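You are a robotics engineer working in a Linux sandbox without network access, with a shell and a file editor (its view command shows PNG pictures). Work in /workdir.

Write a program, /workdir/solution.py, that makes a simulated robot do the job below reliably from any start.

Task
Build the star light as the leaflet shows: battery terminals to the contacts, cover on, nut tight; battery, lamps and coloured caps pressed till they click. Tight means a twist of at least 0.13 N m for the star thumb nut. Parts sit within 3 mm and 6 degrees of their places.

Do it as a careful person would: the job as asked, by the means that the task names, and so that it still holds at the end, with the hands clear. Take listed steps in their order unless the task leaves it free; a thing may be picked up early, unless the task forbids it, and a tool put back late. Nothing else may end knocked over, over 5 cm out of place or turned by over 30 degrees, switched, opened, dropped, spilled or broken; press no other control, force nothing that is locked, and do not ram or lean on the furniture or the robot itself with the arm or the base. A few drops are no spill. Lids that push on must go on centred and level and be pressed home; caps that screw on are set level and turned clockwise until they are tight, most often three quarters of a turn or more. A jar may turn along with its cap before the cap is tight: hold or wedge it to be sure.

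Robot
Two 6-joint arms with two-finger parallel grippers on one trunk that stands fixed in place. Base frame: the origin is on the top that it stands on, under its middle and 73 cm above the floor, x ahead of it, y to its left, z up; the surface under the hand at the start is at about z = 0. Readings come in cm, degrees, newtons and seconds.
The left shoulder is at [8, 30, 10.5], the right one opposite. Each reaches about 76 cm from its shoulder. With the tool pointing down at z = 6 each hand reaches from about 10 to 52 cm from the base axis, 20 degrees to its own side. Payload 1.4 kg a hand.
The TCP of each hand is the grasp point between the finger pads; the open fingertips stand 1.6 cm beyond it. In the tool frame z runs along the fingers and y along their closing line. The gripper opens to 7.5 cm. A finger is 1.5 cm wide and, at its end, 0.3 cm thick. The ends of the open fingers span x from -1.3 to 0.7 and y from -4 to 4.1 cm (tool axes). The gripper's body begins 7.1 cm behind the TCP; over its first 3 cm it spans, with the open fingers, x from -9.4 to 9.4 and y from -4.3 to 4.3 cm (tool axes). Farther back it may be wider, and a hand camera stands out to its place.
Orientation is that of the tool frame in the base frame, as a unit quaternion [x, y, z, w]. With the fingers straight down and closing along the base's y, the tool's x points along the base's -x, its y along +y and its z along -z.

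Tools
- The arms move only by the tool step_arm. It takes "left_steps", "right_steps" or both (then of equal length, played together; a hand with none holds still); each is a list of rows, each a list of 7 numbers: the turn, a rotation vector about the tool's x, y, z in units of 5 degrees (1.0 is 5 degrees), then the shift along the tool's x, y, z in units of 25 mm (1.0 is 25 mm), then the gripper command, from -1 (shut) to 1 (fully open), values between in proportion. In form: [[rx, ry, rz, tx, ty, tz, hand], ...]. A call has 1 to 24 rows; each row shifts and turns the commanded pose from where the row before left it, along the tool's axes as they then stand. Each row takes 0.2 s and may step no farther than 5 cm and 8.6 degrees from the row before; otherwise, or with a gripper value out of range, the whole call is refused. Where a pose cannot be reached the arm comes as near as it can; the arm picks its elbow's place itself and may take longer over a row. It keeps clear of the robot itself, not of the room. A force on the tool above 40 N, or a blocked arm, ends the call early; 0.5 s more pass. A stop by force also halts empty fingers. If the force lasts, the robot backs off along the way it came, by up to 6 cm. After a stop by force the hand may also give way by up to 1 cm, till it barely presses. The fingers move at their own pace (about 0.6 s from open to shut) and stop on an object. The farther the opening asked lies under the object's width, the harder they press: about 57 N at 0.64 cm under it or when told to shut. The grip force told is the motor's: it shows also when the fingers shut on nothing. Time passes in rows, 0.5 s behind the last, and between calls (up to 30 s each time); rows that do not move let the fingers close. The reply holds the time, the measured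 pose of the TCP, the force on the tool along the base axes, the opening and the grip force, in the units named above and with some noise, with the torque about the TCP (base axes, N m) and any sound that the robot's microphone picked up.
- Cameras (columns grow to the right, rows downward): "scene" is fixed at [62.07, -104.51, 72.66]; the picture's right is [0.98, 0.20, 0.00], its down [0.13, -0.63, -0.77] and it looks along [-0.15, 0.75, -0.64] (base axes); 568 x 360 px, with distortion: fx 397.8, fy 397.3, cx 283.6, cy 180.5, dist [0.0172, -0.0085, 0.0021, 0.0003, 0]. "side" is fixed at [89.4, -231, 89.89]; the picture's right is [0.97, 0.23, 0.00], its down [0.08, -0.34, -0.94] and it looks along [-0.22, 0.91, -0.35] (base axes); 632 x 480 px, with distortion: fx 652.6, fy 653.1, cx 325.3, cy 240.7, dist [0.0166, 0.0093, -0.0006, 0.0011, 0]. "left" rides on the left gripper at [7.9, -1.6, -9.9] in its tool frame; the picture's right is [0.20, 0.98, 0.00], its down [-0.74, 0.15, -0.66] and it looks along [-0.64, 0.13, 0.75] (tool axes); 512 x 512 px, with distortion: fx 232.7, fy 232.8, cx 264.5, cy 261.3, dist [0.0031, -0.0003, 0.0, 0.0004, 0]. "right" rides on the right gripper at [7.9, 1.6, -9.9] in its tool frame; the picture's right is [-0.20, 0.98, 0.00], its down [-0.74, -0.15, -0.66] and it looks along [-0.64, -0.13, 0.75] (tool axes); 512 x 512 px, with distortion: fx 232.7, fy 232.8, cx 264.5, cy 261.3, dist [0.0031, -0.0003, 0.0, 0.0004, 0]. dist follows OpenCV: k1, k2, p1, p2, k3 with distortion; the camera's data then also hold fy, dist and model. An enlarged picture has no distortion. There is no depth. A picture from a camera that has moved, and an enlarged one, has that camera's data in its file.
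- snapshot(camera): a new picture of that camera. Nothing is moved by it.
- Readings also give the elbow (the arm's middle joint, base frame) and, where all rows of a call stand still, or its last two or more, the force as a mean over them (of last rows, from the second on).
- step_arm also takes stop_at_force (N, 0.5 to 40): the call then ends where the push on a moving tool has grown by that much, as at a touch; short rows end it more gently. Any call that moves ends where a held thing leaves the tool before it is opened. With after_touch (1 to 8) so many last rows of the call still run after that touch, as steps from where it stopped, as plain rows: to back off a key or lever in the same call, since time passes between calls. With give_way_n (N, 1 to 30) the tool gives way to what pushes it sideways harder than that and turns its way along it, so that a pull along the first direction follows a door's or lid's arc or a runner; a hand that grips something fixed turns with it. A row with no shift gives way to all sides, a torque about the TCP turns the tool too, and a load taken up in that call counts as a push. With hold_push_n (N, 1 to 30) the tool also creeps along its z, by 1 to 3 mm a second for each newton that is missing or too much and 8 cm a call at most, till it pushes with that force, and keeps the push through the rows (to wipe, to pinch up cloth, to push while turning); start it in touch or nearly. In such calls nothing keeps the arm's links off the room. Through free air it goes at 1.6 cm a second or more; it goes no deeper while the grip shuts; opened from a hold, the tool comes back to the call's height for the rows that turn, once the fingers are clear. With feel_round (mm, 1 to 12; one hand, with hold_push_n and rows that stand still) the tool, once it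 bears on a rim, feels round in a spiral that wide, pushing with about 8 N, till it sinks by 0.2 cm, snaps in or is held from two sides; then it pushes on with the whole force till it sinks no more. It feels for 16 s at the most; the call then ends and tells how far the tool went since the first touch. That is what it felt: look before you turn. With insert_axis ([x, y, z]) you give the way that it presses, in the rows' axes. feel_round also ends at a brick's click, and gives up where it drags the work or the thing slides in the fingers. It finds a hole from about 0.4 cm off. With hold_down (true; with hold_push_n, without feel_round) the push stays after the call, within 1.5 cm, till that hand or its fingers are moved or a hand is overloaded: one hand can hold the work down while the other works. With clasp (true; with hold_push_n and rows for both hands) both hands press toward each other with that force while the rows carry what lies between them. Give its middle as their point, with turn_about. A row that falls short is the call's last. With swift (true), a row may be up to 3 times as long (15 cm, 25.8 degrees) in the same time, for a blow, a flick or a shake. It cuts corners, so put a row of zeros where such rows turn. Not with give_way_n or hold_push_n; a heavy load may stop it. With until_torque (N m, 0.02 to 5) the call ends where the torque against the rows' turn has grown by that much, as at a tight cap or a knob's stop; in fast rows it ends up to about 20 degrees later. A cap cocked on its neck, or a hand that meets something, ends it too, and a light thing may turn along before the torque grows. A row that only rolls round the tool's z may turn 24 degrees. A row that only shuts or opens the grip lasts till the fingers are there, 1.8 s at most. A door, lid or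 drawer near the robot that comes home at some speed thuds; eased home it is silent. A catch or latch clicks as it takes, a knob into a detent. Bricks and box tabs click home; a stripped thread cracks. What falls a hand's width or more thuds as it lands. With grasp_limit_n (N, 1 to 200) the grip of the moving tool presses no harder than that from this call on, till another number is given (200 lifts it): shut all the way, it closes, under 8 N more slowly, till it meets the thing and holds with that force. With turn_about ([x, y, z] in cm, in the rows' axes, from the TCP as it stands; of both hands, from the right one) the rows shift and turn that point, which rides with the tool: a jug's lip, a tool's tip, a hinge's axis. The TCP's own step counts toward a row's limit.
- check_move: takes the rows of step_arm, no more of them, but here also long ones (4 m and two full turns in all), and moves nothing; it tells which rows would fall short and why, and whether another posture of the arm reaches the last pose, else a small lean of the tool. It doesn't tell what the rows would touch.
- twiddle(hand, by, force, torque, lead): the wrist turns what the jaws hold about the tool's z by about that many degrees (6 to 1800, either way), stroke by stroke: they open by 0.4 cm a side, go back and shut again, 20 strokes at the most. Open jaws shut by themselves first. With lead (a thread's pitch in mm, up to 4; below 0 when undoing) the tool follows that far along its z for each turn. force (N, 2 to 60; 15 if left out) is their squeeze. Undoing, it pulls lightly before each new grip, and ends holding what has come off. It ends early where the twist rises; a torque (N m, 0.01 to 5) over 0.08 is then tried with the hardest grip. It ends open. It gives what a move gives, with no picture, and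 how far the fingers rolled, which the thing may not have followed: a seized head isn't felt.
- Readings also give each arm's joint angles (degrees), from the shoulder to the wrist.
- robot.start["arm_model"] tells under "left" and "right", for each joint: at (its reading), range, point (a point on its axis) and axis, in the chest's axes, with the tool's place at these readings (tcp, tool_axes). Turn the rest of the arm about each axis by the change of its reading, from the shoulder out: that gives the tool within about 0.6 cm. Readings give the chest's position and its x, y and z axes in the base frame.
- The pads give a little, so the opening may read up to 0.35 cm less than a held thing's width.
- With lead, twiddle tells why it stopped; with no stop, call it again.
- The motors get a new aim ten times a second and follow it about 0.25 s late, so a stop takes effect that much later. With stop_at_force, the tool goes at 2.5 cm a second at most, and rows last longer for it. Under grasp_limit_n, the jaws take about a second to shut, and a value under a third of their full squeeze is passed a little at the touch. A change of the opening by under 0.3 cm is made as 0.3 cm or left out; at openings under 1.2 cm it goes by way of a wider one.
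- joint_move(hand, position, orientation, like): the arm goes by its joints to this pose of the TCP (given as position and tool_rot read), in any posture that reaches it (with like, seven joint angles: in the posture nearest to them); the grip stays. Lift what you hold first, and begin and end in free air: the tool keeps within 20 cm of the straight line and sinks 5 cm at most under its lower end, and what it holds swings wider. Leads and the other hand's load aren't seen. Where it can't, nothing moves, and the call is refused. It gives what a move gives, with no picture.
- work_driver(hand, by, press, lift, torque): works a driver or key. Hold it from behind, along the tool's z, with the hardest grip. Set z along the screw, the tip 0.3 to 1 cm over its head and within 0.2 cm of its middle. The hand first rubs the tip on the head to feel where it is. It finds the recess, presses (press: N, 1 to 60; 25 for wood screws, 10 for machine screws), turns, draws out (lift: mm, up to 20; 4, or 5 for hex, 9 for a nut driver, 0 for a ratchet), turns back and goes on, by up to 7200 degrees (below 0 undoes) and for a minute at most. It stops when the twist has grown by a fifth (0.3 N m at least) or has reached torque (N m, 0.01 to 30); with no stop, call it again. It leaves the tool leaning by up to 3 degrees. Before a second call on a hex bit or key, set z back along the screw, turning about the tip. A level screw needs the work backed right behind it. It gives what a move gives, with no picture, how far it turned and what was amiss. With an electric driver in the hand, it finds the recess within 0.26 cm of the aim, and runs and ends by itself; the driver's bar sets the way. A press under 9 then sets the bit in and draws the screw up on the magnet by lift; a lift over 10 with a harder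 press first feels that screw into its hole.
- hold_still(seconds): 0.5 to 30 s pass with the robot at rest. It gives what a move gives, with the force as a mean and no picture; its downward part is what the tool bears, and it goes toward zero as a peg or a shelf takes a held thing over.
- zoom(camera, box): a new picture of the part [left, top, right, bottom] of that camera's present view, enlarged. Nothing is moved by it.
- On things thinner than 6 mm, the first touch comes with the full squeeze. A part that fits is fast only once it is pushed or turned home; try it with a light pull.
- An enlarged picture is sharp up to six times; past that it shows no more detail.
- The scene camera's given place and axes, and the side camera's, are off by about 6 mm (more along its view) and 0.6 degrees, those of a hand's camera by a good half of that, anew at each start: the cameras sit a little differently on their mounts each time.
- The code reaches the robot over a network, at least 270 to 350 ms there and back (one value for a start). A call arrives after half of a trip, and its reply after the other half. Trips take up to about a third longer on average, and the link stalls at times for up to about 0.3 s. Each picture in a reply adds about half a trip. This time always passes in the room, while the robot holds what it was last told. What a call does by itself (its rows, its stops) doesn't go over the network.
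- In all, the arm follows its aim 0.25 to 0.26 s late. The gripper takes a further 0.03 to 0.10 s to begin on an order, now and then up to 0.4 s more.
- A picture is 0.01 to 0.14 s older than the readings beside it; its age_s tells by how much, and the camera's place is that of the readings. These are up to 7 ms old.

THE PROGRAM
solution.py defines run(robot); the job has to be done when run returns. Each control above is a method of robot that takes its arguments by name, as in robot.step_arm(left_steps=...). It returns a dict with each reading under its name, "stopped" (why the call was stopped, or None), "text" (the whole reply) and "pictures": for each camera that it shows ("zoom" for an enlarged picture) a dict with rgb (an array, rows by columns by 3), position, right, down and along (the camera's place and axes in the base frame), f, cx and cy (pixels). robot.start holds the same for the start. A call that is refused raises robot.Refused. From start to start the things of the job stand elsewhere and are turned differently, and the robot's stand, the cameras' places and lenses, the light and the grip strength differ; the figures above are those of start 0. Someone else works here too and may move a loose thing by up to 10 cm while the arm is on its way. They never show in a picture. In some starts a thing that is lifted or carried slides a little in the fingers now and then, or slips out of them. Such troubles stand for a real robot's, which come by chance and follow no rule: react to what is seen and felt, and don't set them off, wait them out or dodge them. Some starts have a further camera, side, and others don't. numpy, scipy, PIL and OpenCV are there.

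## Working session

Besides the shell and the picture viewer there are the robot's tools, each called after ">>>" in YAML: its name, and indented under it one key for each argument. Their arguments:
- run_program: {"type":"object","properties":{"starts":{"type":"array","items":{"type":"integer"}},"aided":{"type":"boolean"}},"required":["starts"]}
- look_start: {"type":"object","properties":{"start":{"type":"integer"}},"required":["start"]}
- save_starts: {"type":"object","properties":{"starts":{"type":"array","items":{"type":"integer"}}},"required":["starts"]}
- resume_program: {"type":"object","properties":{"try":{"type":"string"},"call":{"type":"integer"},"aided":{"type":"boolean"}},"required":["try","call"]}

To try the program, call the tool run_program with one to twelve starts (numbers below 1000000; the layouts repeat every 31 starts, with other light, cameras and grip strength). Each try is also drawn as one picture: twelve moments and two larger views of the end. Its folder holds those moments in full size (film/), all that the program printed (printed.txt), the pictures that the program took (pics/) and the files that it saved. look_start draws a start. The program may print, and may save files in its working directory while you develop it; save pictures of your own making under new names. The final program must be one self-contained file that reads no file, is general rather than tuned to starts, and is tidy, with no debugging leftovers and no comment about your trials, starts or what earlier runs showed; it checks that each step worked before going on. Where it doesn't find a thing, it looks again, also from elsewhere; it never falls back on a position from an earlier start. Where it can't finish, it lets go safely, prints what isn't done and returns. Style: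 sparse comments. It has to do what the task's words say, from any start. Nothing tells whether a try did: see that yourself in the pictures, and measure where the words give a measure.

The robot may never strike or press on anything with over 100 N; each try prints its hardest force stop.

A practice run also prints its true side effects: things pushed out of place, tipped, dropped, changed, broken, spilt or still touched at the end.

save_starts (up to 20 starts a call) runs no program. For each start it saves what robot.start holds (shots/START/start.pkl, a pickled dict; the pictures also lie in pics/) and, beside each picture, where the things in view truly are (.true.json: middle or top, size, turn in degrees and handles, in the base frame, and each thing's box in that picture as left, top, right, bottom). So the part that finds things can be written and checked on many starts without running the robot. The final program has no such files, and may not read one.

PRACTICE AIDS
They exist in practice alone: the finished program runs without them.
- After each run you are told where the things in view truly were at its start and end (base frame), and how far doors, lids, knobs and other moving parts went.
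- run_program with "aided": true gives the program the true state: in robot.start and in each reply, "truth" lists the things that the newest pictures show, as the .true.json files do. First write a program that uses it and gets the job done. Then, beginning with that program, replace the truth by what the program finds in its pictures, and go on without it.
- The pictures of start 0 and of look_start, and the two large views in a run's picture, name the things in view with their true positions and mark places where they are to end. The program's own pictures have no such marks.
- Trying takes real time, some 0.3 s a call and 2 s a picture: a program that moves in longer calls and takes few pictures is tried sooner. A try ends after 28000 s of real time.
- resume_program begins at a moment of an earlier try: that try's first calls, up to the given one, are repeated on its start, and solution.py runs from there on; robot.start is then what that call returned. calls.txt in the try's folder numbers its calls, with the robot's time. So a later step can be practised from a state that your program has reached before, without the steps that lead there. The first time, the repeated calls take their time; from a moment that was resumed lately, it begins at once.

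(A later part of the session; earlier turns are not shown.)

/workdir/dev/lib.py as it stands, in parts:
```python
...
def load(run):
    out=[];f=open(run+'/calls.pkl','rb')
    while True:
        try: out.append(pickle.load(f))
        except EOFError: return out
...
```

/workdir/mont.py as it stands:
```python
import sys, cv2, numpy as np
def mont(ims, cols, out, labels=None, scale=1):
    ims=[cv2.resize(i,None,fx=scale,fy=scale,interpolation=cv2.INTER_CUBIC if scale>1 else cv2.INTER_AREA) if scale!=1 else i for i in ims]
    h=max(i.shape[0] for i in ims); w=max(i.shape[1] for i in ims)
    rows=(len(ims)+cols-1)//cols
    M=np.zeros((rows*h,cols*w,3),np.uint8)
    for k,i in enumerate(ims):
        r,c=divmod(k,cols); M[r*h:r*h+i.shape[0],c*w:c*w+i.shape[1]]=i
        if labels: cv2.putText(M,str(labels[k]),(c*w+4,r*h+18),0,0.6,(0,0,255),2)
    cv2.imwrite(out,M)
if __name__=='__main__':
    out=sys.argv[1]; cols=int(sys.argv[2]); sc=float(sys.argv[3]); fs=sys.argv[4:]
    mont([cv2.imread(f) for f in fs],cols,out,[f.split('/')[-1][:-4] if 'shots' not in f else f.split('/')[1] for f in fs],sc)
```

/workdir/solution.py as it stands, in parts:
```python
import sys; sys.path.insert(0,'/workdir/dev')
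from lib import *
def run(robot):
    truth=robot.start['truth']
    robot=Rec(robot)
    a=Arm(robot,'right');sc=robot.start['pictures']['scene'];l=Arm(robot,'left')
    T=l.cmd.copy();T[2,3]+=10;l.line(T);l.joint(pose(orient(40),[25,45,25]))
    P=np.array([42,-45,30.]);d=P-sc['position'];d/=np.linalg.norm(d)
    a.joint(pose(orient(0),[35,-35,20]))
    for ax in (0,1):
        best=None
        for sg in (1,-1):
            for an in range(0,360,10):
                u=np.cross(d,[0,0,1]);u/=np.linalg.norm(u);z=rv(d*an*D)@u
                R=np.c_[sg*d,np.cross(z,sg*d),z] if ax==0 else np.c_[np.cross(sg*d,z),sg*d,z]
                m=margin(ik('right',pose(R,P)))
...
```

```bash
mkdir -p /workdir/src; cd /workdir; cat > src/a_geometry.py <<'E'
"""Builds the star light: battery, cover, nut, lamps, caps. Units: cm, degrees, newtons."""
import os

for _name in ("OMP_NUM_THREADS", "OPENBLAS_NUM_THREADS"):
    os.environ.setdefault(_name, "1")

import itertools
from functools import cached_property

import cv2
import numpy as np
from scipy.ndimage import gaussian_filter1d
from scipy.optimize import least_squares
from scipy.spatial import ConvexHull
from scipy.spatial.transform import Rotation

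DEG = np.pi / 180
X, Y, Z = np.eye(3)


# ---------------------------------------------------------------- geometry

def rot(axis, angle):
    vec = np.asarray(axis, float) * np.asarray(angle, float)[..., None] * DEG
    return Rotation.from_rotvec(vec.reshape(-1, 3)).as_matrix().reshape(vec.shape[:-1] + (3, 3))


def pose(R=np.eye(3), p=(0, 0, 0)):
    R, p = np.asarray(R, float), np.asarray(p, float)
    T = np.zeros(np.broadcast_shapes(R.shape[:-2], p.shape[:-1]) + (4, 4))
    T[..., :3, :3], T[..., :3, 3], T[..., 3, 3] = R, p, 1
    return T


def shift(x=0.0, y=0.0, z=0.0):
    return pose(p=(x, y, z))


def inv(T):
    R = np.swapaxes(T[..., :3, :3], -1, -2)
    return pose(R, -(R @ T[..., :3, 3:])[..., 0])


def apply(T, points):
    points = np.asarray(points, float)
    if points.ndim == 1:
        return T[..., :3, :3] @ points + T[..., :3, 3]
    return points @ np.swapaxes(T[..., :3, :3], -1, -2) + T[..., None, :3, 3]


def twist(x):
    return pose(rot(x[3:6], 1.0), x[:3])


def untwist(T):
    return np.concatenate([T[..., :3, 3], Rotation.from_matrix(T[..., :3, :3]).as_rotvec() / DEG], -1)


def unit(v):
    v = np.asarray(v, float)
    return v / np.maximum(np.linalg.norm(v, axis=-1, keepdims=True), 1e-9)


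def norm(v):
    return np.linalg.norm(v, axis=-1)


def angle_between(a, b):
    return np.arccos(np.clip((unit(a) * unit(b)).sum(-1), -1, 1)) / DEG


def heading(v):
    return np.arctan2(v[..., 1], v[..., 0]) / DEG


def swing(a, b):
    """The shortest rotation that takes direction a to direction b."""
    return rot(unit(np.cross(a, b)), angle_between(a, b))


def blend(A, B, t):
    turn = untwist(inv(A) @ B)[3:]
    t = np.asarray(t, float)
    return pose(A[:3, :3] @ rot(turn, t), A[:3, 3] + t[..., None] * (B[:3, 3] - A[:3, 3]))


def grid(*axes):
    return np.array(list(itertools.product(*axes)), float).T


# -------------------------------------------------------------- kinematics

UPPER, FORE, BEND, WRIST = 26.4, 25.224, 13.76, 7.4
TOOL = np.array([4.4, 0, 16.63])
LOW = np.array([-140, -85, 17, -86, 18, -115.0])
HIGH = np.array([165, 112, 170, 86, 162, 115.0])


def forward(base, q):
    """Tool pose, and the places of elbow, wrist pitch joint, wrist motor and wrist centre."""
    q = np.moveaxis(np.asarray(q, float), -1, 0)
    A = rot(Z, q[0])
    elbow = base + 2 * A[..., 0] + UPPER * (A @ rot(Y, q[1]))[..., 2]
    pitch = elbow + FORE * (A @ rot(Y, q[1] + q[2] - BEND))[..., 2]
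    B = A @ rot(Y, q[1] + q[2] + q[3])
    centre = pitch + WRIST * B[..., 2]
    R = B @ rot(X, q[4] - 90) @ rot(Z, q[5])
    return pose(R, centre + R @ TOOL), np.stack([elbow, pitch, centre - 5.5 * B[..., 0], centre], -2)


def inverse(base, T):
    """Joint angles of a tool pose; NaN where it is out of reach."""
    R = T[..., :3, :3]
    w = T[..., :3, 3] - R @ TOOL - base
    yaw = heading(w)
    M = rot(Z, -yaw) @ R
    pitch = np.arctan2(M[..., 0, 2], M[..., 2, 2]) / DEG % 360
    M = rot(Y, -pitch) @ M
    side = np.arctan2(-M[..., 1, 2], M[..., 2, 2]) / DEG
    roll = heading((rot(X, -side) @ M)[..., 0])
    r = np.hypot(w[..., 0], w[..., 1]) - 2 - WRIST * np.sin(pitch * DEG)
    h = w[..., 2] - WRIST * np.cos(pitch * DEG)
    c = (r * r + h * h - UPPER ** 2 - FORE ** 2) / (2 * UPPER * FORE)
    bend = np.arccos(np.where(np.abs(c) <= 1, c, np.nan))
    shoulder = (np.arctan2(r, h) - np.arctan2(FORE * np.sin(bend), UPPER + FORE * np.cos(bend))) / DEG
    elbow = bend / DEG + BEND
    return np.stack([yaw, shoulder, elbow, pitch - shoulder - elbow, side + 90, roll], -1)


def leeway(q):
    return np.nan_to_num(np.minimum(q - LOW, HIGH - q).min(-1), nan=-99.0)
E
cat > src/b_models.py <<'E'
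# ------------------------------------------------------------------ models

GOLD, WHITE, GREY, BLACK = (190, 150, 55), (215, 210, 200), (135, 135, 135), (50, 50, 50)
MAT, WOOD, METAL, CREAM = (115, 125, 128), (225, 185, 120), (150, 148, 145), (205, 200, 160)
TEAL, NAVY, BAND, BRASS = (55, 150, 140), (35, 95, 135), (190, 165, 60), (180, 135, 45)
CAP_COLOURS = {"red": (205, 45, 40), "green": (65, 155, 60), "yellow": (225, 190, 45),
               "blue": (55, 110, 190), "pink": (225, 125, 160)}

# The kit's frame lies under the star's middle, x towards the stud, y away from the label.
BOARD_TOP, FLOOR, WALL_TOP, SOCKET_TOP, STUD_TOP = 0.9, 2.35, 3.02, 3.52, 5.7
STUD_X, SOCKET_RING = 2.8, 8.83
# The leaflet's view from above: direction of each colour's socket.
SOCKETS = {"red": 90, "green": 18, "yellow": -54, "blue": -126, "pink": 162}


class Solid:
    """A convex piece of one colour; traced pieces give edges to fit on."""

    def __init__(self, points, colour, traced=True):
        self.points, self.colour, self.traced = np.array(points, float), colour, traced
        hull = ConvexHull(self.points)
        self.planes = np.unique(hull.equations.round(6), axis=0)
        edges = np.array([(*np.delete(corners, k), i, j)
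                          for i, corners in enumerate(hull.simplices) for k, j in enumerate(hull.neighbors[i])
                          if j > i and hull.equations[i, :3] @ hull.equations[j, :3] < 0.9999])
        self.ends, self.sides = edges[:, :2], hull.equations[edges[:, 2:]]
        self.middle = self.points.mean(0)
        self.radius = norm(self.points - self.middle).max()


class Body:
    def __init__(self, solids, T=np.eye(4)):
        self.solids, self.T = solids, T

    @property
    def p(self):
        return self.T[:3, 3]

    @cached_property
    def points(self):
        return np.vstack([s.points for s in self.solids])

    def at(self, T):
        return Body(self.solids, T)


def box(x0, x1, y0, y1, z0, z1):
    return grid((x0, x1), (y0, y1), (z0, z1)).T


def lathe(profile, at=(0, 0), sides=24):
    a = np.arange(sides) * 2 * np.pi / sides
    return np.vstack([np.c_[at[0] + r * np.cos(a), at[1] + r * np.sin(a), np.full(sides, z)] for r, z in profile])


def polar(radius, angle):
    return radius * np.array([np.cos(angle * DEG), np.sin(angle * DEG)])


def kit_solids():
    rim = [polar(7.93 if k % 2 else 15.85, 90 + 36 * k) for k in range(10)]
    solids = []
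    for k, a in enumerate(rim):
        b = rim[k - 1]
        n = 0.154 * unit((b - a)[::-1] * (1, -1))
        solids.append(Solid([(*(e + s * n), z) for e in (a, b) for s in (1, -1) for z in (BOARD_TOP, WALL_TOP)], GOLD))
        if k % 2 == 0:
            kite = (a, b, rim[k + 1], (0, 0))
            solids.append(Solid([(*e, z) for e in kite for z in (BOARD_TOP, FLOOR)], WHITE, False))
    for angle in SOCKETS.values():
        ring = [(1.566, FLOOR), (1.566, SOCKET_TOP - 0.15), (1.42, SOCKET_TOP)]
        solids.append(Solid(lathe(ring, polar(SOCKET_RING, angle)), GREY))
    for piece in ((-3.7, 1.82, 1.365, 1.61), (-3.7, 1.82, -1.61, -1.365), (1.58, 1.82, -1.61, 1.61)):
        solids.append(Solid(box(*piece, FLOOR, 2.72), BLACK))
    return solids + [
        Solid(box(-3.7, -3.4, -1.78, 1.78, FLOOR, 3.7), None, False),
        Solid(box(-1.4, 1.4, -7.32, -5.83, FLOOR, FLOOR + 0.1), BLACK),
        Solid(lathe([(0.245, FLOOR), (0.245, STUD_TOP - 0.2), (0.15, STUD_TOP)], (STUD_X, 0), 12), (165, 165, 165)),
        Solid(box(*PRM['board'], 0.8, BOARD_TOP), MAT),
        Solid(box(*PRM['board'], 0, 0.8), (170, 130, 80), False),
        Solid(box(*PRM['rack'], BOARD_TOP, 2.1), WOOD),
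        Solid(box(-100, 61, -41, 39, -2, 0), WOOD, False)]


PRM = dict(board=[-34, 34, -14.9, 17.1], rack=[-33, -10.6, 10.5, 13.5],
           lamp=[0.47, -0.5, 0.79, 0.55, 0.69, 0.8, 0.58, 1.2, 0.3, 0.38],
           cap=[1.88, 0.9, 1.7, 1.55, 1.3, 2.05, 0.75, 1.62], nut=[1.18, 0.7, 0.27],
           battery=[-2.1, -1.2, 2.4, 1.3, 0.85, 0.65, 0.33], cover=[4, 2, 1.15, 2.8, 0.33])


def lamp_solids():
    a = PRM['lamp']
    return [Solid(lathe([(a[9], -1.5), (a[0], -1.4), (a[0], a[1])]), METAL),
            Solid(lathe([(a[2], a[1]), (a[2], a[3])]), WHITE),
            Solid(lathe([(a[4], a[3]), (a[4], a[5]), (a[6], a[7]), (a[8], 1.5)]), CREAM)]


def cap_solids(colour):
    a = PRM['cap']
    return [Solid(lathe([(a[0], -2.3), (a[0], a[1]), (a[2], a[3]), (a[4], a[5]), (a[6], 2.3)]), colour),
            Solid(lathe([(a[7], -2.32), (a[7], -2.29)]), np.multiply(colour, 0.4))]


def nut_solids():
    a = PRM['nut']
    return [Solid(lathe([(a[0], -a[1]), (a[0], a[1])]), BRASS),
            Solid(lathe([(a[2], -a[1] - 0.01), (a[2], a[1] + 0.01)], sides=12), (55, 35, 15))]


def battery_solids():
    a = PRM['battery']
    studs = [Solid(lathe([(a[6], -2.4), (a[6], a[0])], (0, s * a[5]), 12)[:, ::-1], METAL) for s in (1, -1)]
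    return [Solid(box(a[0], a[2], -a[3], a[3], -a[4], a[4]), NAVY),
            Solid(box(a[0] + 0.03, a[1], 0.08 - a[3], a[3] - 0.08, a[4] - 0.01, a[4] + 0.01), BAND)] + studs


def cover_solids():
    a = PRM['cover']
    return [Solid(box(-a[0], a[0], -a[1], a[1], -a[2], a[2]), TEAL),
            Solid(lathe([(a[4], a[2] - 0.01), (a[4], a[2] + 0.01)], (a[3], 0), 12), (15, 45, 40))]


def finger_points(side, gap):
    """Corners of a finger's blade and of its root, in the tool's frame."""
    blade = [(0.45, 0, 1.5), (-0.6, 0, 1.5), (0.45, 0.3, 1.5), (-0.6, 0.3, 1.5), (0.55, 0.2, -3.4),
             (-5.0, 0.2, -3.4), (0.55, 1.9, -3.4), (-5.0, 1.9, -3.4)]
    root = blade[4:] + [(x, y, z) for x in (0.55, -9.5) for y in (0.4, 3.1) for z in (-5.1, -6.9)]
    return [(np.array(piece) + (0, gap / 2, 0)) * (1, side, 1) for piece in (blade, root)]


def hand_solids(gap):
    pieces = finger_points(1, gap) + finger_points(-1, gap) + [box(-9.5, 0.7, -4.5, 4.5, -14, -6.2)]
    return [Solid(piece, BLACK, False) for piece in pieces]
E
cat > src/c_vision.py <<'E'
# ------------------------------------------------------------------ vision

OPPONENT = np.array([[0.2, 0.2, 0.2], [0.8, -0.8, 0], [0.5, 0.5, -1]], np.float32)
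UNKNOWN = (140, 135, 125)


def camera_pose(picture):
    axes = np.c_[picture["right"], picture["down"], picture["along"]]
    return pose(Rotation.from_matrix(axes).as_matrix(), picture["position"])


class View:
    """An undistorted picture with its camera's pose and the hand that is in its way."""

    def __init__(self, picture):
        self.T, self.f, self.hand = camera_pose(picture), float(picture["f"]), []
        self.centre = np.array([picture["cx"], picture["cy"]], float) - 0.5
        self.rgb = np.ascontiguousarray(picture["rgb"][..., :3])
        if picture.get("dist") is not None:
            ideal = np.array([[self.f, 0, self.centre[0]], [0, self.f, self.centre[1]], [0, 0, 1]])
            real = ideal * [[1, 1, 1], [1, picture.get("fy", self.f) / self.f, 1], [1, 1, 1]]
            self.rgb = cv2.undistort(self.rgb, real, np.array(picture["dist"], float), None, ideal)
        self.size = np.array(self.rgb.shape[1::-1])

    @cached_property
    def features(self):
        return self.rgb.astype(np.float32) @ OPPONENT.T

    def project(self, points):
        local = apply(inv(self.T), points)
        return local[..., :2] / np.maximum(local[..., 2:], 1e-3) * self.f + self.centre

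    def rays(self, pixels):
        return np.c_[(pixels - self.centre) / self.f, np.ones(len(pixels))] @ self.T[:3, :3].T

    def inside(self, pixels, border=3):
        return ((pixels > border) & (pixels < self.size - 1 - border)).all(-1)

    def scale(self, point):
        return self.f / apply(inv(self.T), point)[2]


def cast(bodies, origin, rays):
    """For each ray the first solid met (100 * body + solid, or -1), its colour and the depth."""
    depth, owner = np.full(len(rays), np.inf), np.full(len(rays), -1)
    colour = np.tile(np.array(UNKNOWN, float), (len(rays), 1))
    square = (rays * rays).sum(1)
    for b, body in enumerate(bodies):
        o, d = apply(inv(body.T), origin), rays @ body.T[:3, :3]
        for k, solid in enumerate(body.solids):
            m = solid.middle - o
            near = np.nonzero(m @ m - (d @ m) ** 2 / square < solid.radius ** 2)[0]
            if not len(near):
                continue
            slope = d[near] @ solid.planes[:, :3].T
            t = -(solid.planes[:, :3] @ o + solid.planes[:, 3]) / np.where(np.abs(slope) < 1e-9, 1e-9, slope)
            enter, leave = np.where(slope < 0, t, -np.inf).max(1), np.where(slope >= 0, t, np.inf).min(1)
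            hit = (enter < leave) & (enter > 0) & (enter < depth[near])
            at = near[hit]
            depth[at], owner[at] = enter[hit], 100 * b + k
            colour[at] = np.nan if solid.colour is None else solid.colour
    return owner, colour, depth


def outline(body, view, others, step):
    """Visible silhouette points of a body: places, picture normals, expected contrast, origin."""
    eye, ahead = apply(inv(body.T), view.T[:3, 3]), view.T[:3, 2] @ body.T[:3, :3]
    rows = [np.zeros((0, 9))]
    for k, solid in enumerate(body.solids):
        facing = solid.sides @ np.r_[eye, 1]
        ends = solid.ends[(facing[:, 0] * facing[:, 1] < 0) & ((solid.points - eye) @ ahead > 1)[solid.ends].any(1)]
        if not solid.traced or not len(ends):
            continue
        a, b = apply(body.T, solid.points)[ends.T]
        near, far = ((e - view.T[:3, 3]) @ view.T[:3, 2] for e in (a, b))
        length = np.minimum(norm(b - a) * view.f / np.maximum((near + far) / 2, 10), 2500)
        total = np.r_[0, np.cumsum(length)]
        along = np.arange(step / 2, total[-1], step)
        e = np.searchsorted(total, along) - 1
        t = ((along - total[e]) / length[e])[:, None]
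        places = a[e] + t * (b - a)[e]
        out = np.cross(places - view.T[:3, 3], (b - a)[e])
        out *= np.sign((out * (places - apply(body.T, solid.middle))).sum(1))[:, None]
        rows.append(np.c_[places, unit((out @ view.T[:3, :3])[:, :2]), np.full(len(e), k), ends[e], t])
    rows = np.vstack(rows)
    rows = rows[view.inside(view.project(rows[:, :3]))]
    pixels, normals, n = view.project(rows[:, :3]), rows[:, 3:5], len(rows)
    rays = view.rays(np.vstack([pixels - 1.2 * normals, pixels + 1.2 * normals]))
    owner, colour, depth = cast([body] + others + view.hand, view.T[:3, 3], rays)
    contrast = (colour[n:] - colour[:n]) @ OPPONENT.T
    seen = (owner[:n] == rows[:, 5]) & (np.nan_to_num(norm(contrast)) > 10)
    seen &= (owner[n:] < 100) | (depth[n:] > depth[:n] - 1)
    return rows[seen, :3], normals[seen], contrast[seen], rows[seen, 5:]


def edge_response(view, pixels, normals, contrast, reach, blur):
    """How well the picture shows the expected contrast at each offset along each normal."""
    offsets = np.arange(-reach - 3, reach + 4)[None, :, None]
    strip = 0
    for aside in (-1.2, 0, 1.2):
        at = ((pixels + aside * normals[:, ::-1] * (1, -1))[:, None] + offsets * normals[:, None]).astype(np.float32)
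        strip = strip + cv2.remap(view.features, at[..., 0], at[..., 1], cv2.INTER_LINEAR,
                                  borderMode=cv2.BORDER_REPLICATE)
    slope = gaussian_filter1d(strip, blur, axis=1, order=1)[:, 3:-3] * blur
    agreed = np.maximum((slope * unit(contrast)[:, None]).sum(2), 0)
    return agreed ** 3 / (norm(slope) + 1) ** 2 / np.clip(norm(contrast), 20, 60)[:, None]


def nearest_edges(response, reach):
    offsets, rows = np.arange(-reach, reach + 1), np.arange(len(response))
    peak = np.zeros(response.shape, bool)
    peak[:, 1:-1] = (response[:, 1:-1] >= response[:, :-2]) & (response[:, 1:-1] > response[:, 2:])
    merit = peak * np.minimum(response, 0.9) * np.exp(-1.1 * (offsets / reach) ** 2)
    j = np.clip(merit.argmax(1), 1, 2 * reach - 1)
    a, b, c = response[rows, j - 1], response[rows, j], response[rows, j + 1]
    found = offsets[j] + np.clip(0.5 * (a - c) / np.minimum(a - 2 * b + c, -1e-6), -0.5, 0.5)
    return found, np.where(peak[rows, j] & (b > 0.12), np.minimum(b / 0.45, 1), 0)


def edge_jacobian(view, places, normals, frame):
    local = apply(inv(view.T), places)
    pull = np.c_[normals, -(normals * local[:, :2]).sum(1) / local[:, 2]] * view.f / local[:, 2:]
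    pull = pull @ view.T[:3, :3].T @ frame[:3, :3]
    return np.c_[pull, np.cross(apply(inv(frame), places), pull) * DEG]


class Fit:
    """Moves a body until its outline lies on the pictures' edges.

    sigma is the prior spread of the move in `frame`; slack that of each camera's own error.
    Reaches of 10 px and more are searched at random, shorter ones solved by least squares.
    """

    def __init__(self, body, views, others, sigma, frame=None, reaches=(24, 12, 6, 4, 3), slack=0.0, step=5):
        frame = pose(p=body.p) if frame is None else frame
        self.T, self.support, self.count, self.information = body.T, 0.0, 0, np.zeros((6, 6))
        spread = np.r_[sigma, np.repeat([max(slack * abs(v.scale(body.p)), 1e-3) for v in views], 2)]
        x, rng = np.zeros(len(spread)), np.random.default_rng(0)
        for reach in reaches:
            rows, responses = [], []
            for k, view in enumerate(views):
                places, normals, contrast, _ = outline(body.at(self.T), view, others, step)
                if not len(places):
                    continue
                own = slice(6 + 2 * k, 8 + 2 * k)
                J = np.zeros((len(places), len(x)))
                J[:, :6], J[:, own] = edge_jacobian(view, places, normals, frame @ shift(*x[:3])), normals
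                rows.append(J)
                responses.append(edge_response(view, view.project(places) + x[own], normals, contrast, reach,
                                               1 + reach / 24))
            if sum(map(len, rows)) < 8:
                self.support = 0.0
                return
            J, response = np.vstack(rows), np.vstack(responses)
            if reach >= 10:
                x = x + self.search(J, response, reach, x, spread, rng)
            else:
                x = x + self.solve(J, response, reach, x, spread)
            self.T = frame @ twist(x) @ inv(frame) @ body.T
        self.move = x[:6]

    @staticmethod
    def search(J, response, reach, x, spread, rng):
        cover = np.linalg.inv(np.diag(spread ** -2.0) + J.T @ J / len(J) * (2.5 / reach) ** 2)
        mean, rows = np.zeros(len(x)), np.arange(len(J))
        for blur in np.array([1 / 6, 1 / 9, 1 / 14, 1 / 20]) * reach:
            merit = gaussian_filter1d(np.minimum(response, 0.6), max(blur, 0.8), axis=1) * max(blur, 1)
            merit[:, [0, -1]] = merit.mean()
            trials = mean + rng.standard_normal((700, len(x))) @ np.linalg.cholesky(cover).T
            score = merit[rows, np.clip(np.rint(trials @ J.T).astype(int) + reach, 0, 2 * reach)].mean(1)
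            best = trials[np.argsort(0.004 * (((x + trials) / spread) ** 2).sum(1) - score)[:30]]
            mean, cover = best[:8].mean(0), np.cov(best.T) + 0.05 * cover
        return mean

    def solve(self, J, response, reach, x, spread):
        found, strength = nearest_edges(response, reach)
        move, noise = np.zeros(len(x)), 1.5 * max(1.0, len(J) / 150) ** 0.5
        for _ in range(5):
            weight = strength / (1 + ((found - J @ move) / max(1.2, reach / 3)) ** 2) ** 2
            H = J.T @ (J * weight[:, None]) / noise ** 2
            move = np.linalg.solve(H + np.diag(spread ** -2.0), J.T @ (weight * found) / noise ** 2 - x / spread ** 2)
        self.support, self.count, self.information = weight.mean(), len(J), H[:6, :6]
        return move
E
cat > build.py <<'E'
import glob,sys
src="\n\n".join(open(f).read().rstrip()+"\n" for f in sorted(glob.glob('/workdir/src/*.py')))
open('/workdir/dev/core.py','w').write(src)
if 'sol' in sys.argv: open('/workdir/solution.py','w').write(src)
E
cat > dev/util.py <<'E'
import sys,json,glob,pickle,time
sys.path[:0]=['/workdir/dev','/workdir']
from core import *
import core
from mont import mont
np.set_printoptions(suppress=True,linewidth=200,precision=2)
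def loadpic(p):
    c=json.load(open(p[:-4]+'.json'));c['rgb']=cv2.imread(p)[:,:,::-1].copy();return c
def load(run):
    out=[];f=open(run+'/calls.pkl','rb')
    while True:
        try: out.append(pickle.load(f))
        except EOFError: return out
def draw(v,bodies,others=(),sc=1,col=(0,0,255),step=5,im=None):
    if im is None: im=cv2.resize(v.rgb[:,:,::-1],None,fx=sc,fy=sc,interpolation=cv2.INTER_CUBIC if sc>=1 else cv2.INTER_AREA)
    for b in bodies:
        P,n,c,_=outline(b,v,list(others),step)
        if not len(P): continue
        f,w=nearest_edges(edge_response(v,v.project(P),n,c,3,1.1),3);w=w/(1+(f/1.2)**2)**2
        for p,ww in zip((v.project(P)+.5)*sc-.5,w): cv2.circle(im,tuple(np.rint(p*16).astype(int)),10,(0,220,0) if ww>.25 else col,-1,cv2.LINE_AA,4)
    return im
def bundle(make,key,items,free,reaches=(6,4,3,3),psig=.2):
    """items: [view,T,others,sigma,frame or None]; refines PRM[key][free] and poses"""
    n=len(free);P=core.PRM[key]
    X0=[it[1].copy() for it in items]
    for L in reaches:
        S=make();dS=[]
        for j in free: P[j]+=1e-3;dS.append(np.vstack([s.points for s in make()]));P[j]-=1e-3
        V0=np.vstack([s.points for s in S]);off=np.cumsum([0]+[len(s.points) for s in S]);B=[]
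        for v,T,o,sg,F in items:
            pl,nn,c,src=outline(Body(S,T),v,o,4);F=pose(p=T[:3,3]) if F is None else F
            J=edge_jacobian(v,pl,nn,F);k,ia,ib=src[:,:3].astype(int).T;t=src[:,3:]
            K=np.array([((((d-V0)[off[k]+ia]*(1-t)+(d-V0)[off[k]+ib]*t)@T[:3,:3].T@F[:3,:3])*J[:,:3]).sum(1)*1e3 for d in dS]).T
            B.append((J,K,*nearest_edges(edge_response(v,v.project(pl),nn,c,L,1+L/24),L),F))
        x=np.zeros(n+6*len(items))
        for it in range(6):
            H=np.zeros((len(x),)*2);g=np.zeros(len(x));H[:n,:n]=np.eye(n)/psig**2;q=[]
            for i,(J,K,d,w,F) in enumerate(B):
                ix=np.r_[0:n,n+6*i:n+6*i+6];M=np.c_[K,J];r=d-M@x[ix];W=w/(1+(r/max(1,L/(2+it)))**2)**2
                H[np.ix_(ix,ix)]+=M.T@(M*W[:,None]);g[ix]+=M.T@(W*d);e=untwist(inv(F)@items[i][1]@inv(X0[i])@F);s=np.array(items[i][3])
                H[ix[n:],ix[n:]]+=9/s**2;g[ix[n:]]-=9*e/s**2;q.append(W.mean())
            x=np.linalg.solve(H,g)
        for a,j in enumerate(free): P[j]+=x[a]
        for i,it in enumerate(items): F=B[i][4];it[1]=F@twist(x[n+6*i:n+6*i+6])@inv(F)@it[1]
    print(key,np.round(P,3).tolist(),'support',np.round(np.mean(q),2))
E
python3 build.py; cat > dev/t7.py <<'E'
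from util import *
o=pickle.load(open('/workdir/dev/t3.pkl','rb'));items=[]
kit=Body(kit_solids());hand=hand_solids(7.5)
M=pose(Rotation.from_matrix([[-.2035,-.738,-.643],[.979,-.1535,-.134],[0,-.657,.754]]).as_matrix(),[7.9,1.66,-9.92])
t=time.time();sup=[]
for f,(T0,T) in o.items():
    v=View(loadpic(f));v.T=T0;v.hand=[Body(hand,T0@inv(M))]
    ft=Fit(kit,[v],[],[.7,.7,.7,2.5,2.5,2.5],v.T,(48,24,12,6,4,3));sup.append(ft.support)
    e=untwist(inv(T)@inv(ft.T)@T0)
    if np.abs(e).max()>.3: print(f,e,ft.support)
    v.T=T;v.hand=[Body(hand,T@inv(M))];items.append([v,np.eye(4),[],[.02]*3+[.05]*3,T])
print(time.time()-t,np.array(sup))
bundle(kit_solids,'board',items,[0,1,2,3],(8,6,4,3));bundle(kit_solids,'rack',items,[0,1,2,3],(8,6,4,3))
mont([draw(items[k][0],[Body(kit_solids(),items[k][1])]) for k in (3,14,28,45,52,70)],3,'/workdir/view/a.png')
E
cd dev; python3 t7.py
```

```text
/workdir/runs/006_start3/pics/019_right.png [-0.26  0.1  -0.01  0.25  0.64  0.32] 0.6863120989762691
/workdir/runs/006_start3/pics/021_right.png [ 0.03 -0.13 -0.05 -0.36 -0.11  0.01] 0.655248727636386
/workdir/runs/006_start3/pics/024_right.png [-0.26  0.3  -0.09  0.67  0.73  0.43] 0.6957438225526125
/workdir/runs/006_start3/pics/027_right.png [ 0.13 -0.01  0.   -0.05 -0.31 -0.14] 0.7612395784676989
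/workdir/runs/006_start3/pics/031_right.png [ 0.29  0.12 -0.08  0.19 -0.72 -0.44] 0.7153388099080689
/workdir/runs/006_start3/pics/033_right.png [-0.19 -0.13 -0.02 -0.33  0.44  0.23] 0.7666917783001082
/workdir/runs/006_start3/pics/039_right.png [-0.08  0.31 -0.29  0.62  0.19 -0.12] 0.7025161221969309
/workdir/runs/006_start3/pics/042_right.png [-0.19 -0.12  0.01 -0.28  0.44  0.2 ] 0.661108794371627
/workdir/runs/006_start3/pics/047_right.png [-0.03 -0.07 -0.31 -0.28  0.09 -0.01] 0.6469206116403413
/workdir/runs/006_start3/pics/049_right.png [-0.16  0.08  0.01  0.18  0.36  0.23] 0.6784511484400797
/workdir/runs/006_start3/pics/055_right.png [ 0.17 -0.04 -0.01 -0.09 -0.36 -0.16] 0.7152472898960128
/workdir/runs/006_start3/pics/057_right.png [ 0.04 -0.21 -0.16 -0.57  0.03 -0.24] 0.6377021085935727
/workdir/runs/006_start3/pics/060_right.png [ 0.04 -0.16 -0.15 -0.47 -0.08 -0.02] 0.6117694851566478
/workdir/runs/006_start3/pics/062_right.png [-0.14  0.07 -0.17  0.02  0.45  0.12] 0.6336246450270983
/workdir/runs/006_start3/pics/065_right.png [-0.09 -0.13 -0.04 -0.36  0.16  0.18] 0.6684582149851815
/workdir/runs/006_start3/pics/067_right.png [-0.15  0.03  0.02  0.08  0.39  0.13] 0.7597415675476945
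/workdir/runs/006_start3/pics/072_right.png [-0.17  0.04  0.    0.07  0.34  0.33] 0.6755768250762105
/workdir/runs/006_start3/pics/079_right.png [-0.05 -0.13 -0.26 -0.42  0.29 -0.08] 0.6696041486934421
/workdir/runs/006_start3/pics/085_right.png [-0.14  0.03  0.02  0.1   0.34  0.12] 0.8019337368916064
/workdir/runs/006_start3/pics/088_right.png [-0.13 -0.15 -0.04 -0.41  0.27  0.14] 0.630111105018491
/workdir/runs/006_start3/pics/093_right.png [-0.15  0.04  0.02  0.09  0.39  0.27] 0.679317059585978
/workdir/runs/006_start3/pics/096_right.png [ 0.21 -0.1   0.01 -0.17 -0.39 -0.19] 0.69754550033574
/workdir/runs/006_start3/pics/101_right.png [ 0.15  0.23 -0.22  0.51 -0.37 -0.34] 0.614984236851025
/workdir/runs/006_start3/pics/104_right.png [-0.28  0.03 -0.02  0.05  0.53  0.12] 0.7226114247333614
/workdir/runs/006_start3/pics/110_right.png [-0.14  0.42 -0.17  0.85  0.36 -0.06] 0.6172965418286142
/workdir/runs/006_start3/pics/112_right.png [-0.16  0.12 -0.16  0.23  0.55  0.11] 0.6525679517522539
/workdir/runs/006_start3/pics/114_right.png [ 0.24 -0.14  0.03 -0.27 -0.51 -0.34] 0.7231554510033618
/workdir/runs/006_start3/pics/118_right.png [-0.42  0.07  0.04  0.16  0.78  0.2 ] 0.682076938841318
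/workdir/runs/006_start3/pics/123_right.png [ 0.23 -0.06 -0.14 -0.18 -0.49 -0.22] 0.6645727324139593
/workdir/runs/006_start20/pics/019_right.png [-0.21  0.05 -0.03  0.11  0.54  0.26] 0.6777182720304766
/workdir/runs/006_start20/pics/021_right.png [-0.03 -0.15 -0.02 -0.41  0.05  0.07] 0.6779704417699483
/workdir/runs/006_start20/pics/024_right.png [-0.22  0.28 -0.09  0.64  0.65  0.41] 0.699280486324608
/workdir/runs/006_start20/pics/031_right.png [ 0.27  0.07 -0.07  0.08 -0.7  -0.43] 0.7297545744672164
/workdir/runs/006_start20/pics/037_right.png [ 0.07 -0.12 -0.04 -0.37 -0.19 -0.09] 0.7472206588972234
/workdir/runs/006_start20/pics/039_right.png [ 0.02  0.3  -0.3   0.63 -0.02 -0.14] 0.6768698536102054
/workdir/runs/006_start20/pics/042_right.png [-0.17 -0.17  0.   -0.42  0.43  0.21] 0.6910063295823146
/workdir/runs/006_start20/pics/044_right.png [-0.12 -0.01  0.01 -0.03  0.3   0.17] 0.730680483551722
/workdir/runs/006_start20/pics/049_right.png [-0.13  0.05 -0.    0.09  0.32  0.21] 0.7075757966051036
/workdir/runs/006_start20/pics/052_right.png [-0.04 -0.16 -0.06 -0.48  0.17 -0.08] 0.7018297032657521
/workdir/runs/006_start20/pics/057_right.png [ 0.03 -0.18 -0.17 -0.53  0.02 -0.25] 0.6336076115465644
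/workdir/runs/006_start20/pics/060_right.png [-0.04 -0.27 -0.18 -0.76  0.06  0.05] 0.6196339991975612
/workdir/runs/006_start20/pics/062_right.png [-0.12  0.05 -0.15  0.01  0.4   0.13] 0.6303781768407666
/workdir/runs/006_start20/pics/065_right.png [-0.03 -0.16 -0.09 -0.49 -0.01  0.14] 0.6620014278900773
/workdir/runs/006_start20/pics/067_right.png [-0.15  0.01  0.02  0.02  0.39  0.17] 0.7608876131079951
/workdir/runs/006_start20/pics/072_right.png [-0.16  0.02 -0.01  0.01  0.35  0.31] 0.6813681267758782
/workdir/runs/006_start20/pics/079_right.png [-0.05 -0.08 -0.22 -0.32  0.26 -0.01] 0.6619789853086452
/workdir/runs/006_start20/pics/085_right.png [-0.13 -0.04 -0.01 -0.12  0.3   0.13] 0.8135122759258668
/workdir/runs/006_start20/pics/088_right.png [-0.09 -0.15 -0.06 -0.46  0.19  0.12] 0.6259731227034946
/workdir/runs/006_start20/pics/093_right.png [-0.14  0.01  0.01 -0.    0.39  0.25] 0.6589263061588884
/workdir/runs/006_start20/pics/096_right.png [ 0.19 -0.13 -0.03 -0.25 -0.34 -0.19] 0.716338879792937
/workdir/runs/006_start20/pics/099_right.png [ 0.14 -0.09 -0.16 -0.27 -0.33 -0.02] 0.6818762209591606
/workdir/runs/006_start20/pics/101_right.png [ 0.16  0.22 -0.2   0.49 -0.42 -0.36] 0.6103214873027646
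/workdir/runs/006_start20/pics/104_right.png [-0.17  0.05 -0.13 -0.02  0.33  0.01] 0.6899080973611476
/workdir/runs/006_start20/pics/110_right.png [ 0.17 -0.11 -0.04 -0.29 -0.42 -0.05] 0.7741790784145206
/workdir/runs/006_start20/pics/112_right.png [-0.13  0.24 -0.16  0.54  0.51  0.16] 0.6941560255690705
/workdir/runs/006_start20/pics/114_right.png [ 0.21 -0.15  0.01 -0.35 -0.45 -0.3 ] 0.7172204082765986
/workdir/runs/006_start20/pics/118_right.png [-0.29 -0.03 -0.01 -0.05  0.54  0.15] 0.7343992125950067
/workdir/runs/006_start20/pics/125_right.png [ 0.04 -0.07 -0.17 -0.31 -0.14  0.06] 0.6366498345528268
9.829413890838623 [0.69 0.66 0.7  0.76 0.72 0.77 0.72 0.7  0.66 0.76 0.65 0.68 0.7  0.72 0.64 0.61 0.63 0.67 0.76 0.61 0.68 0.68 0.67 0.66 0.8  0.63 0.65 0.68 0.7  0.68 0.61 0.72 0.72 0.62 0.65 0.72 0.68 0.68 0.66
 0.64 0.68 0.68 0.7  0.77 0.73 0.81 0.75 0.68 0.69 0.73 0.66 0.71 0.7  0.65 0.63 0.62 0.63 0.66 0.76 0.6  0.68 0.71 0.66 0.66 0.81 0.63 0.65 0.66 0.72 0.68 0.61 0.69 0.76 0.77 0.69 0.72 0.73 0.69
 0.69 0.64]
board [-33.445, 33.406, -14.705, 16.851] support 0.74
rack [-33.008, -10.644, 10.861, 13.49] support 0.75
```

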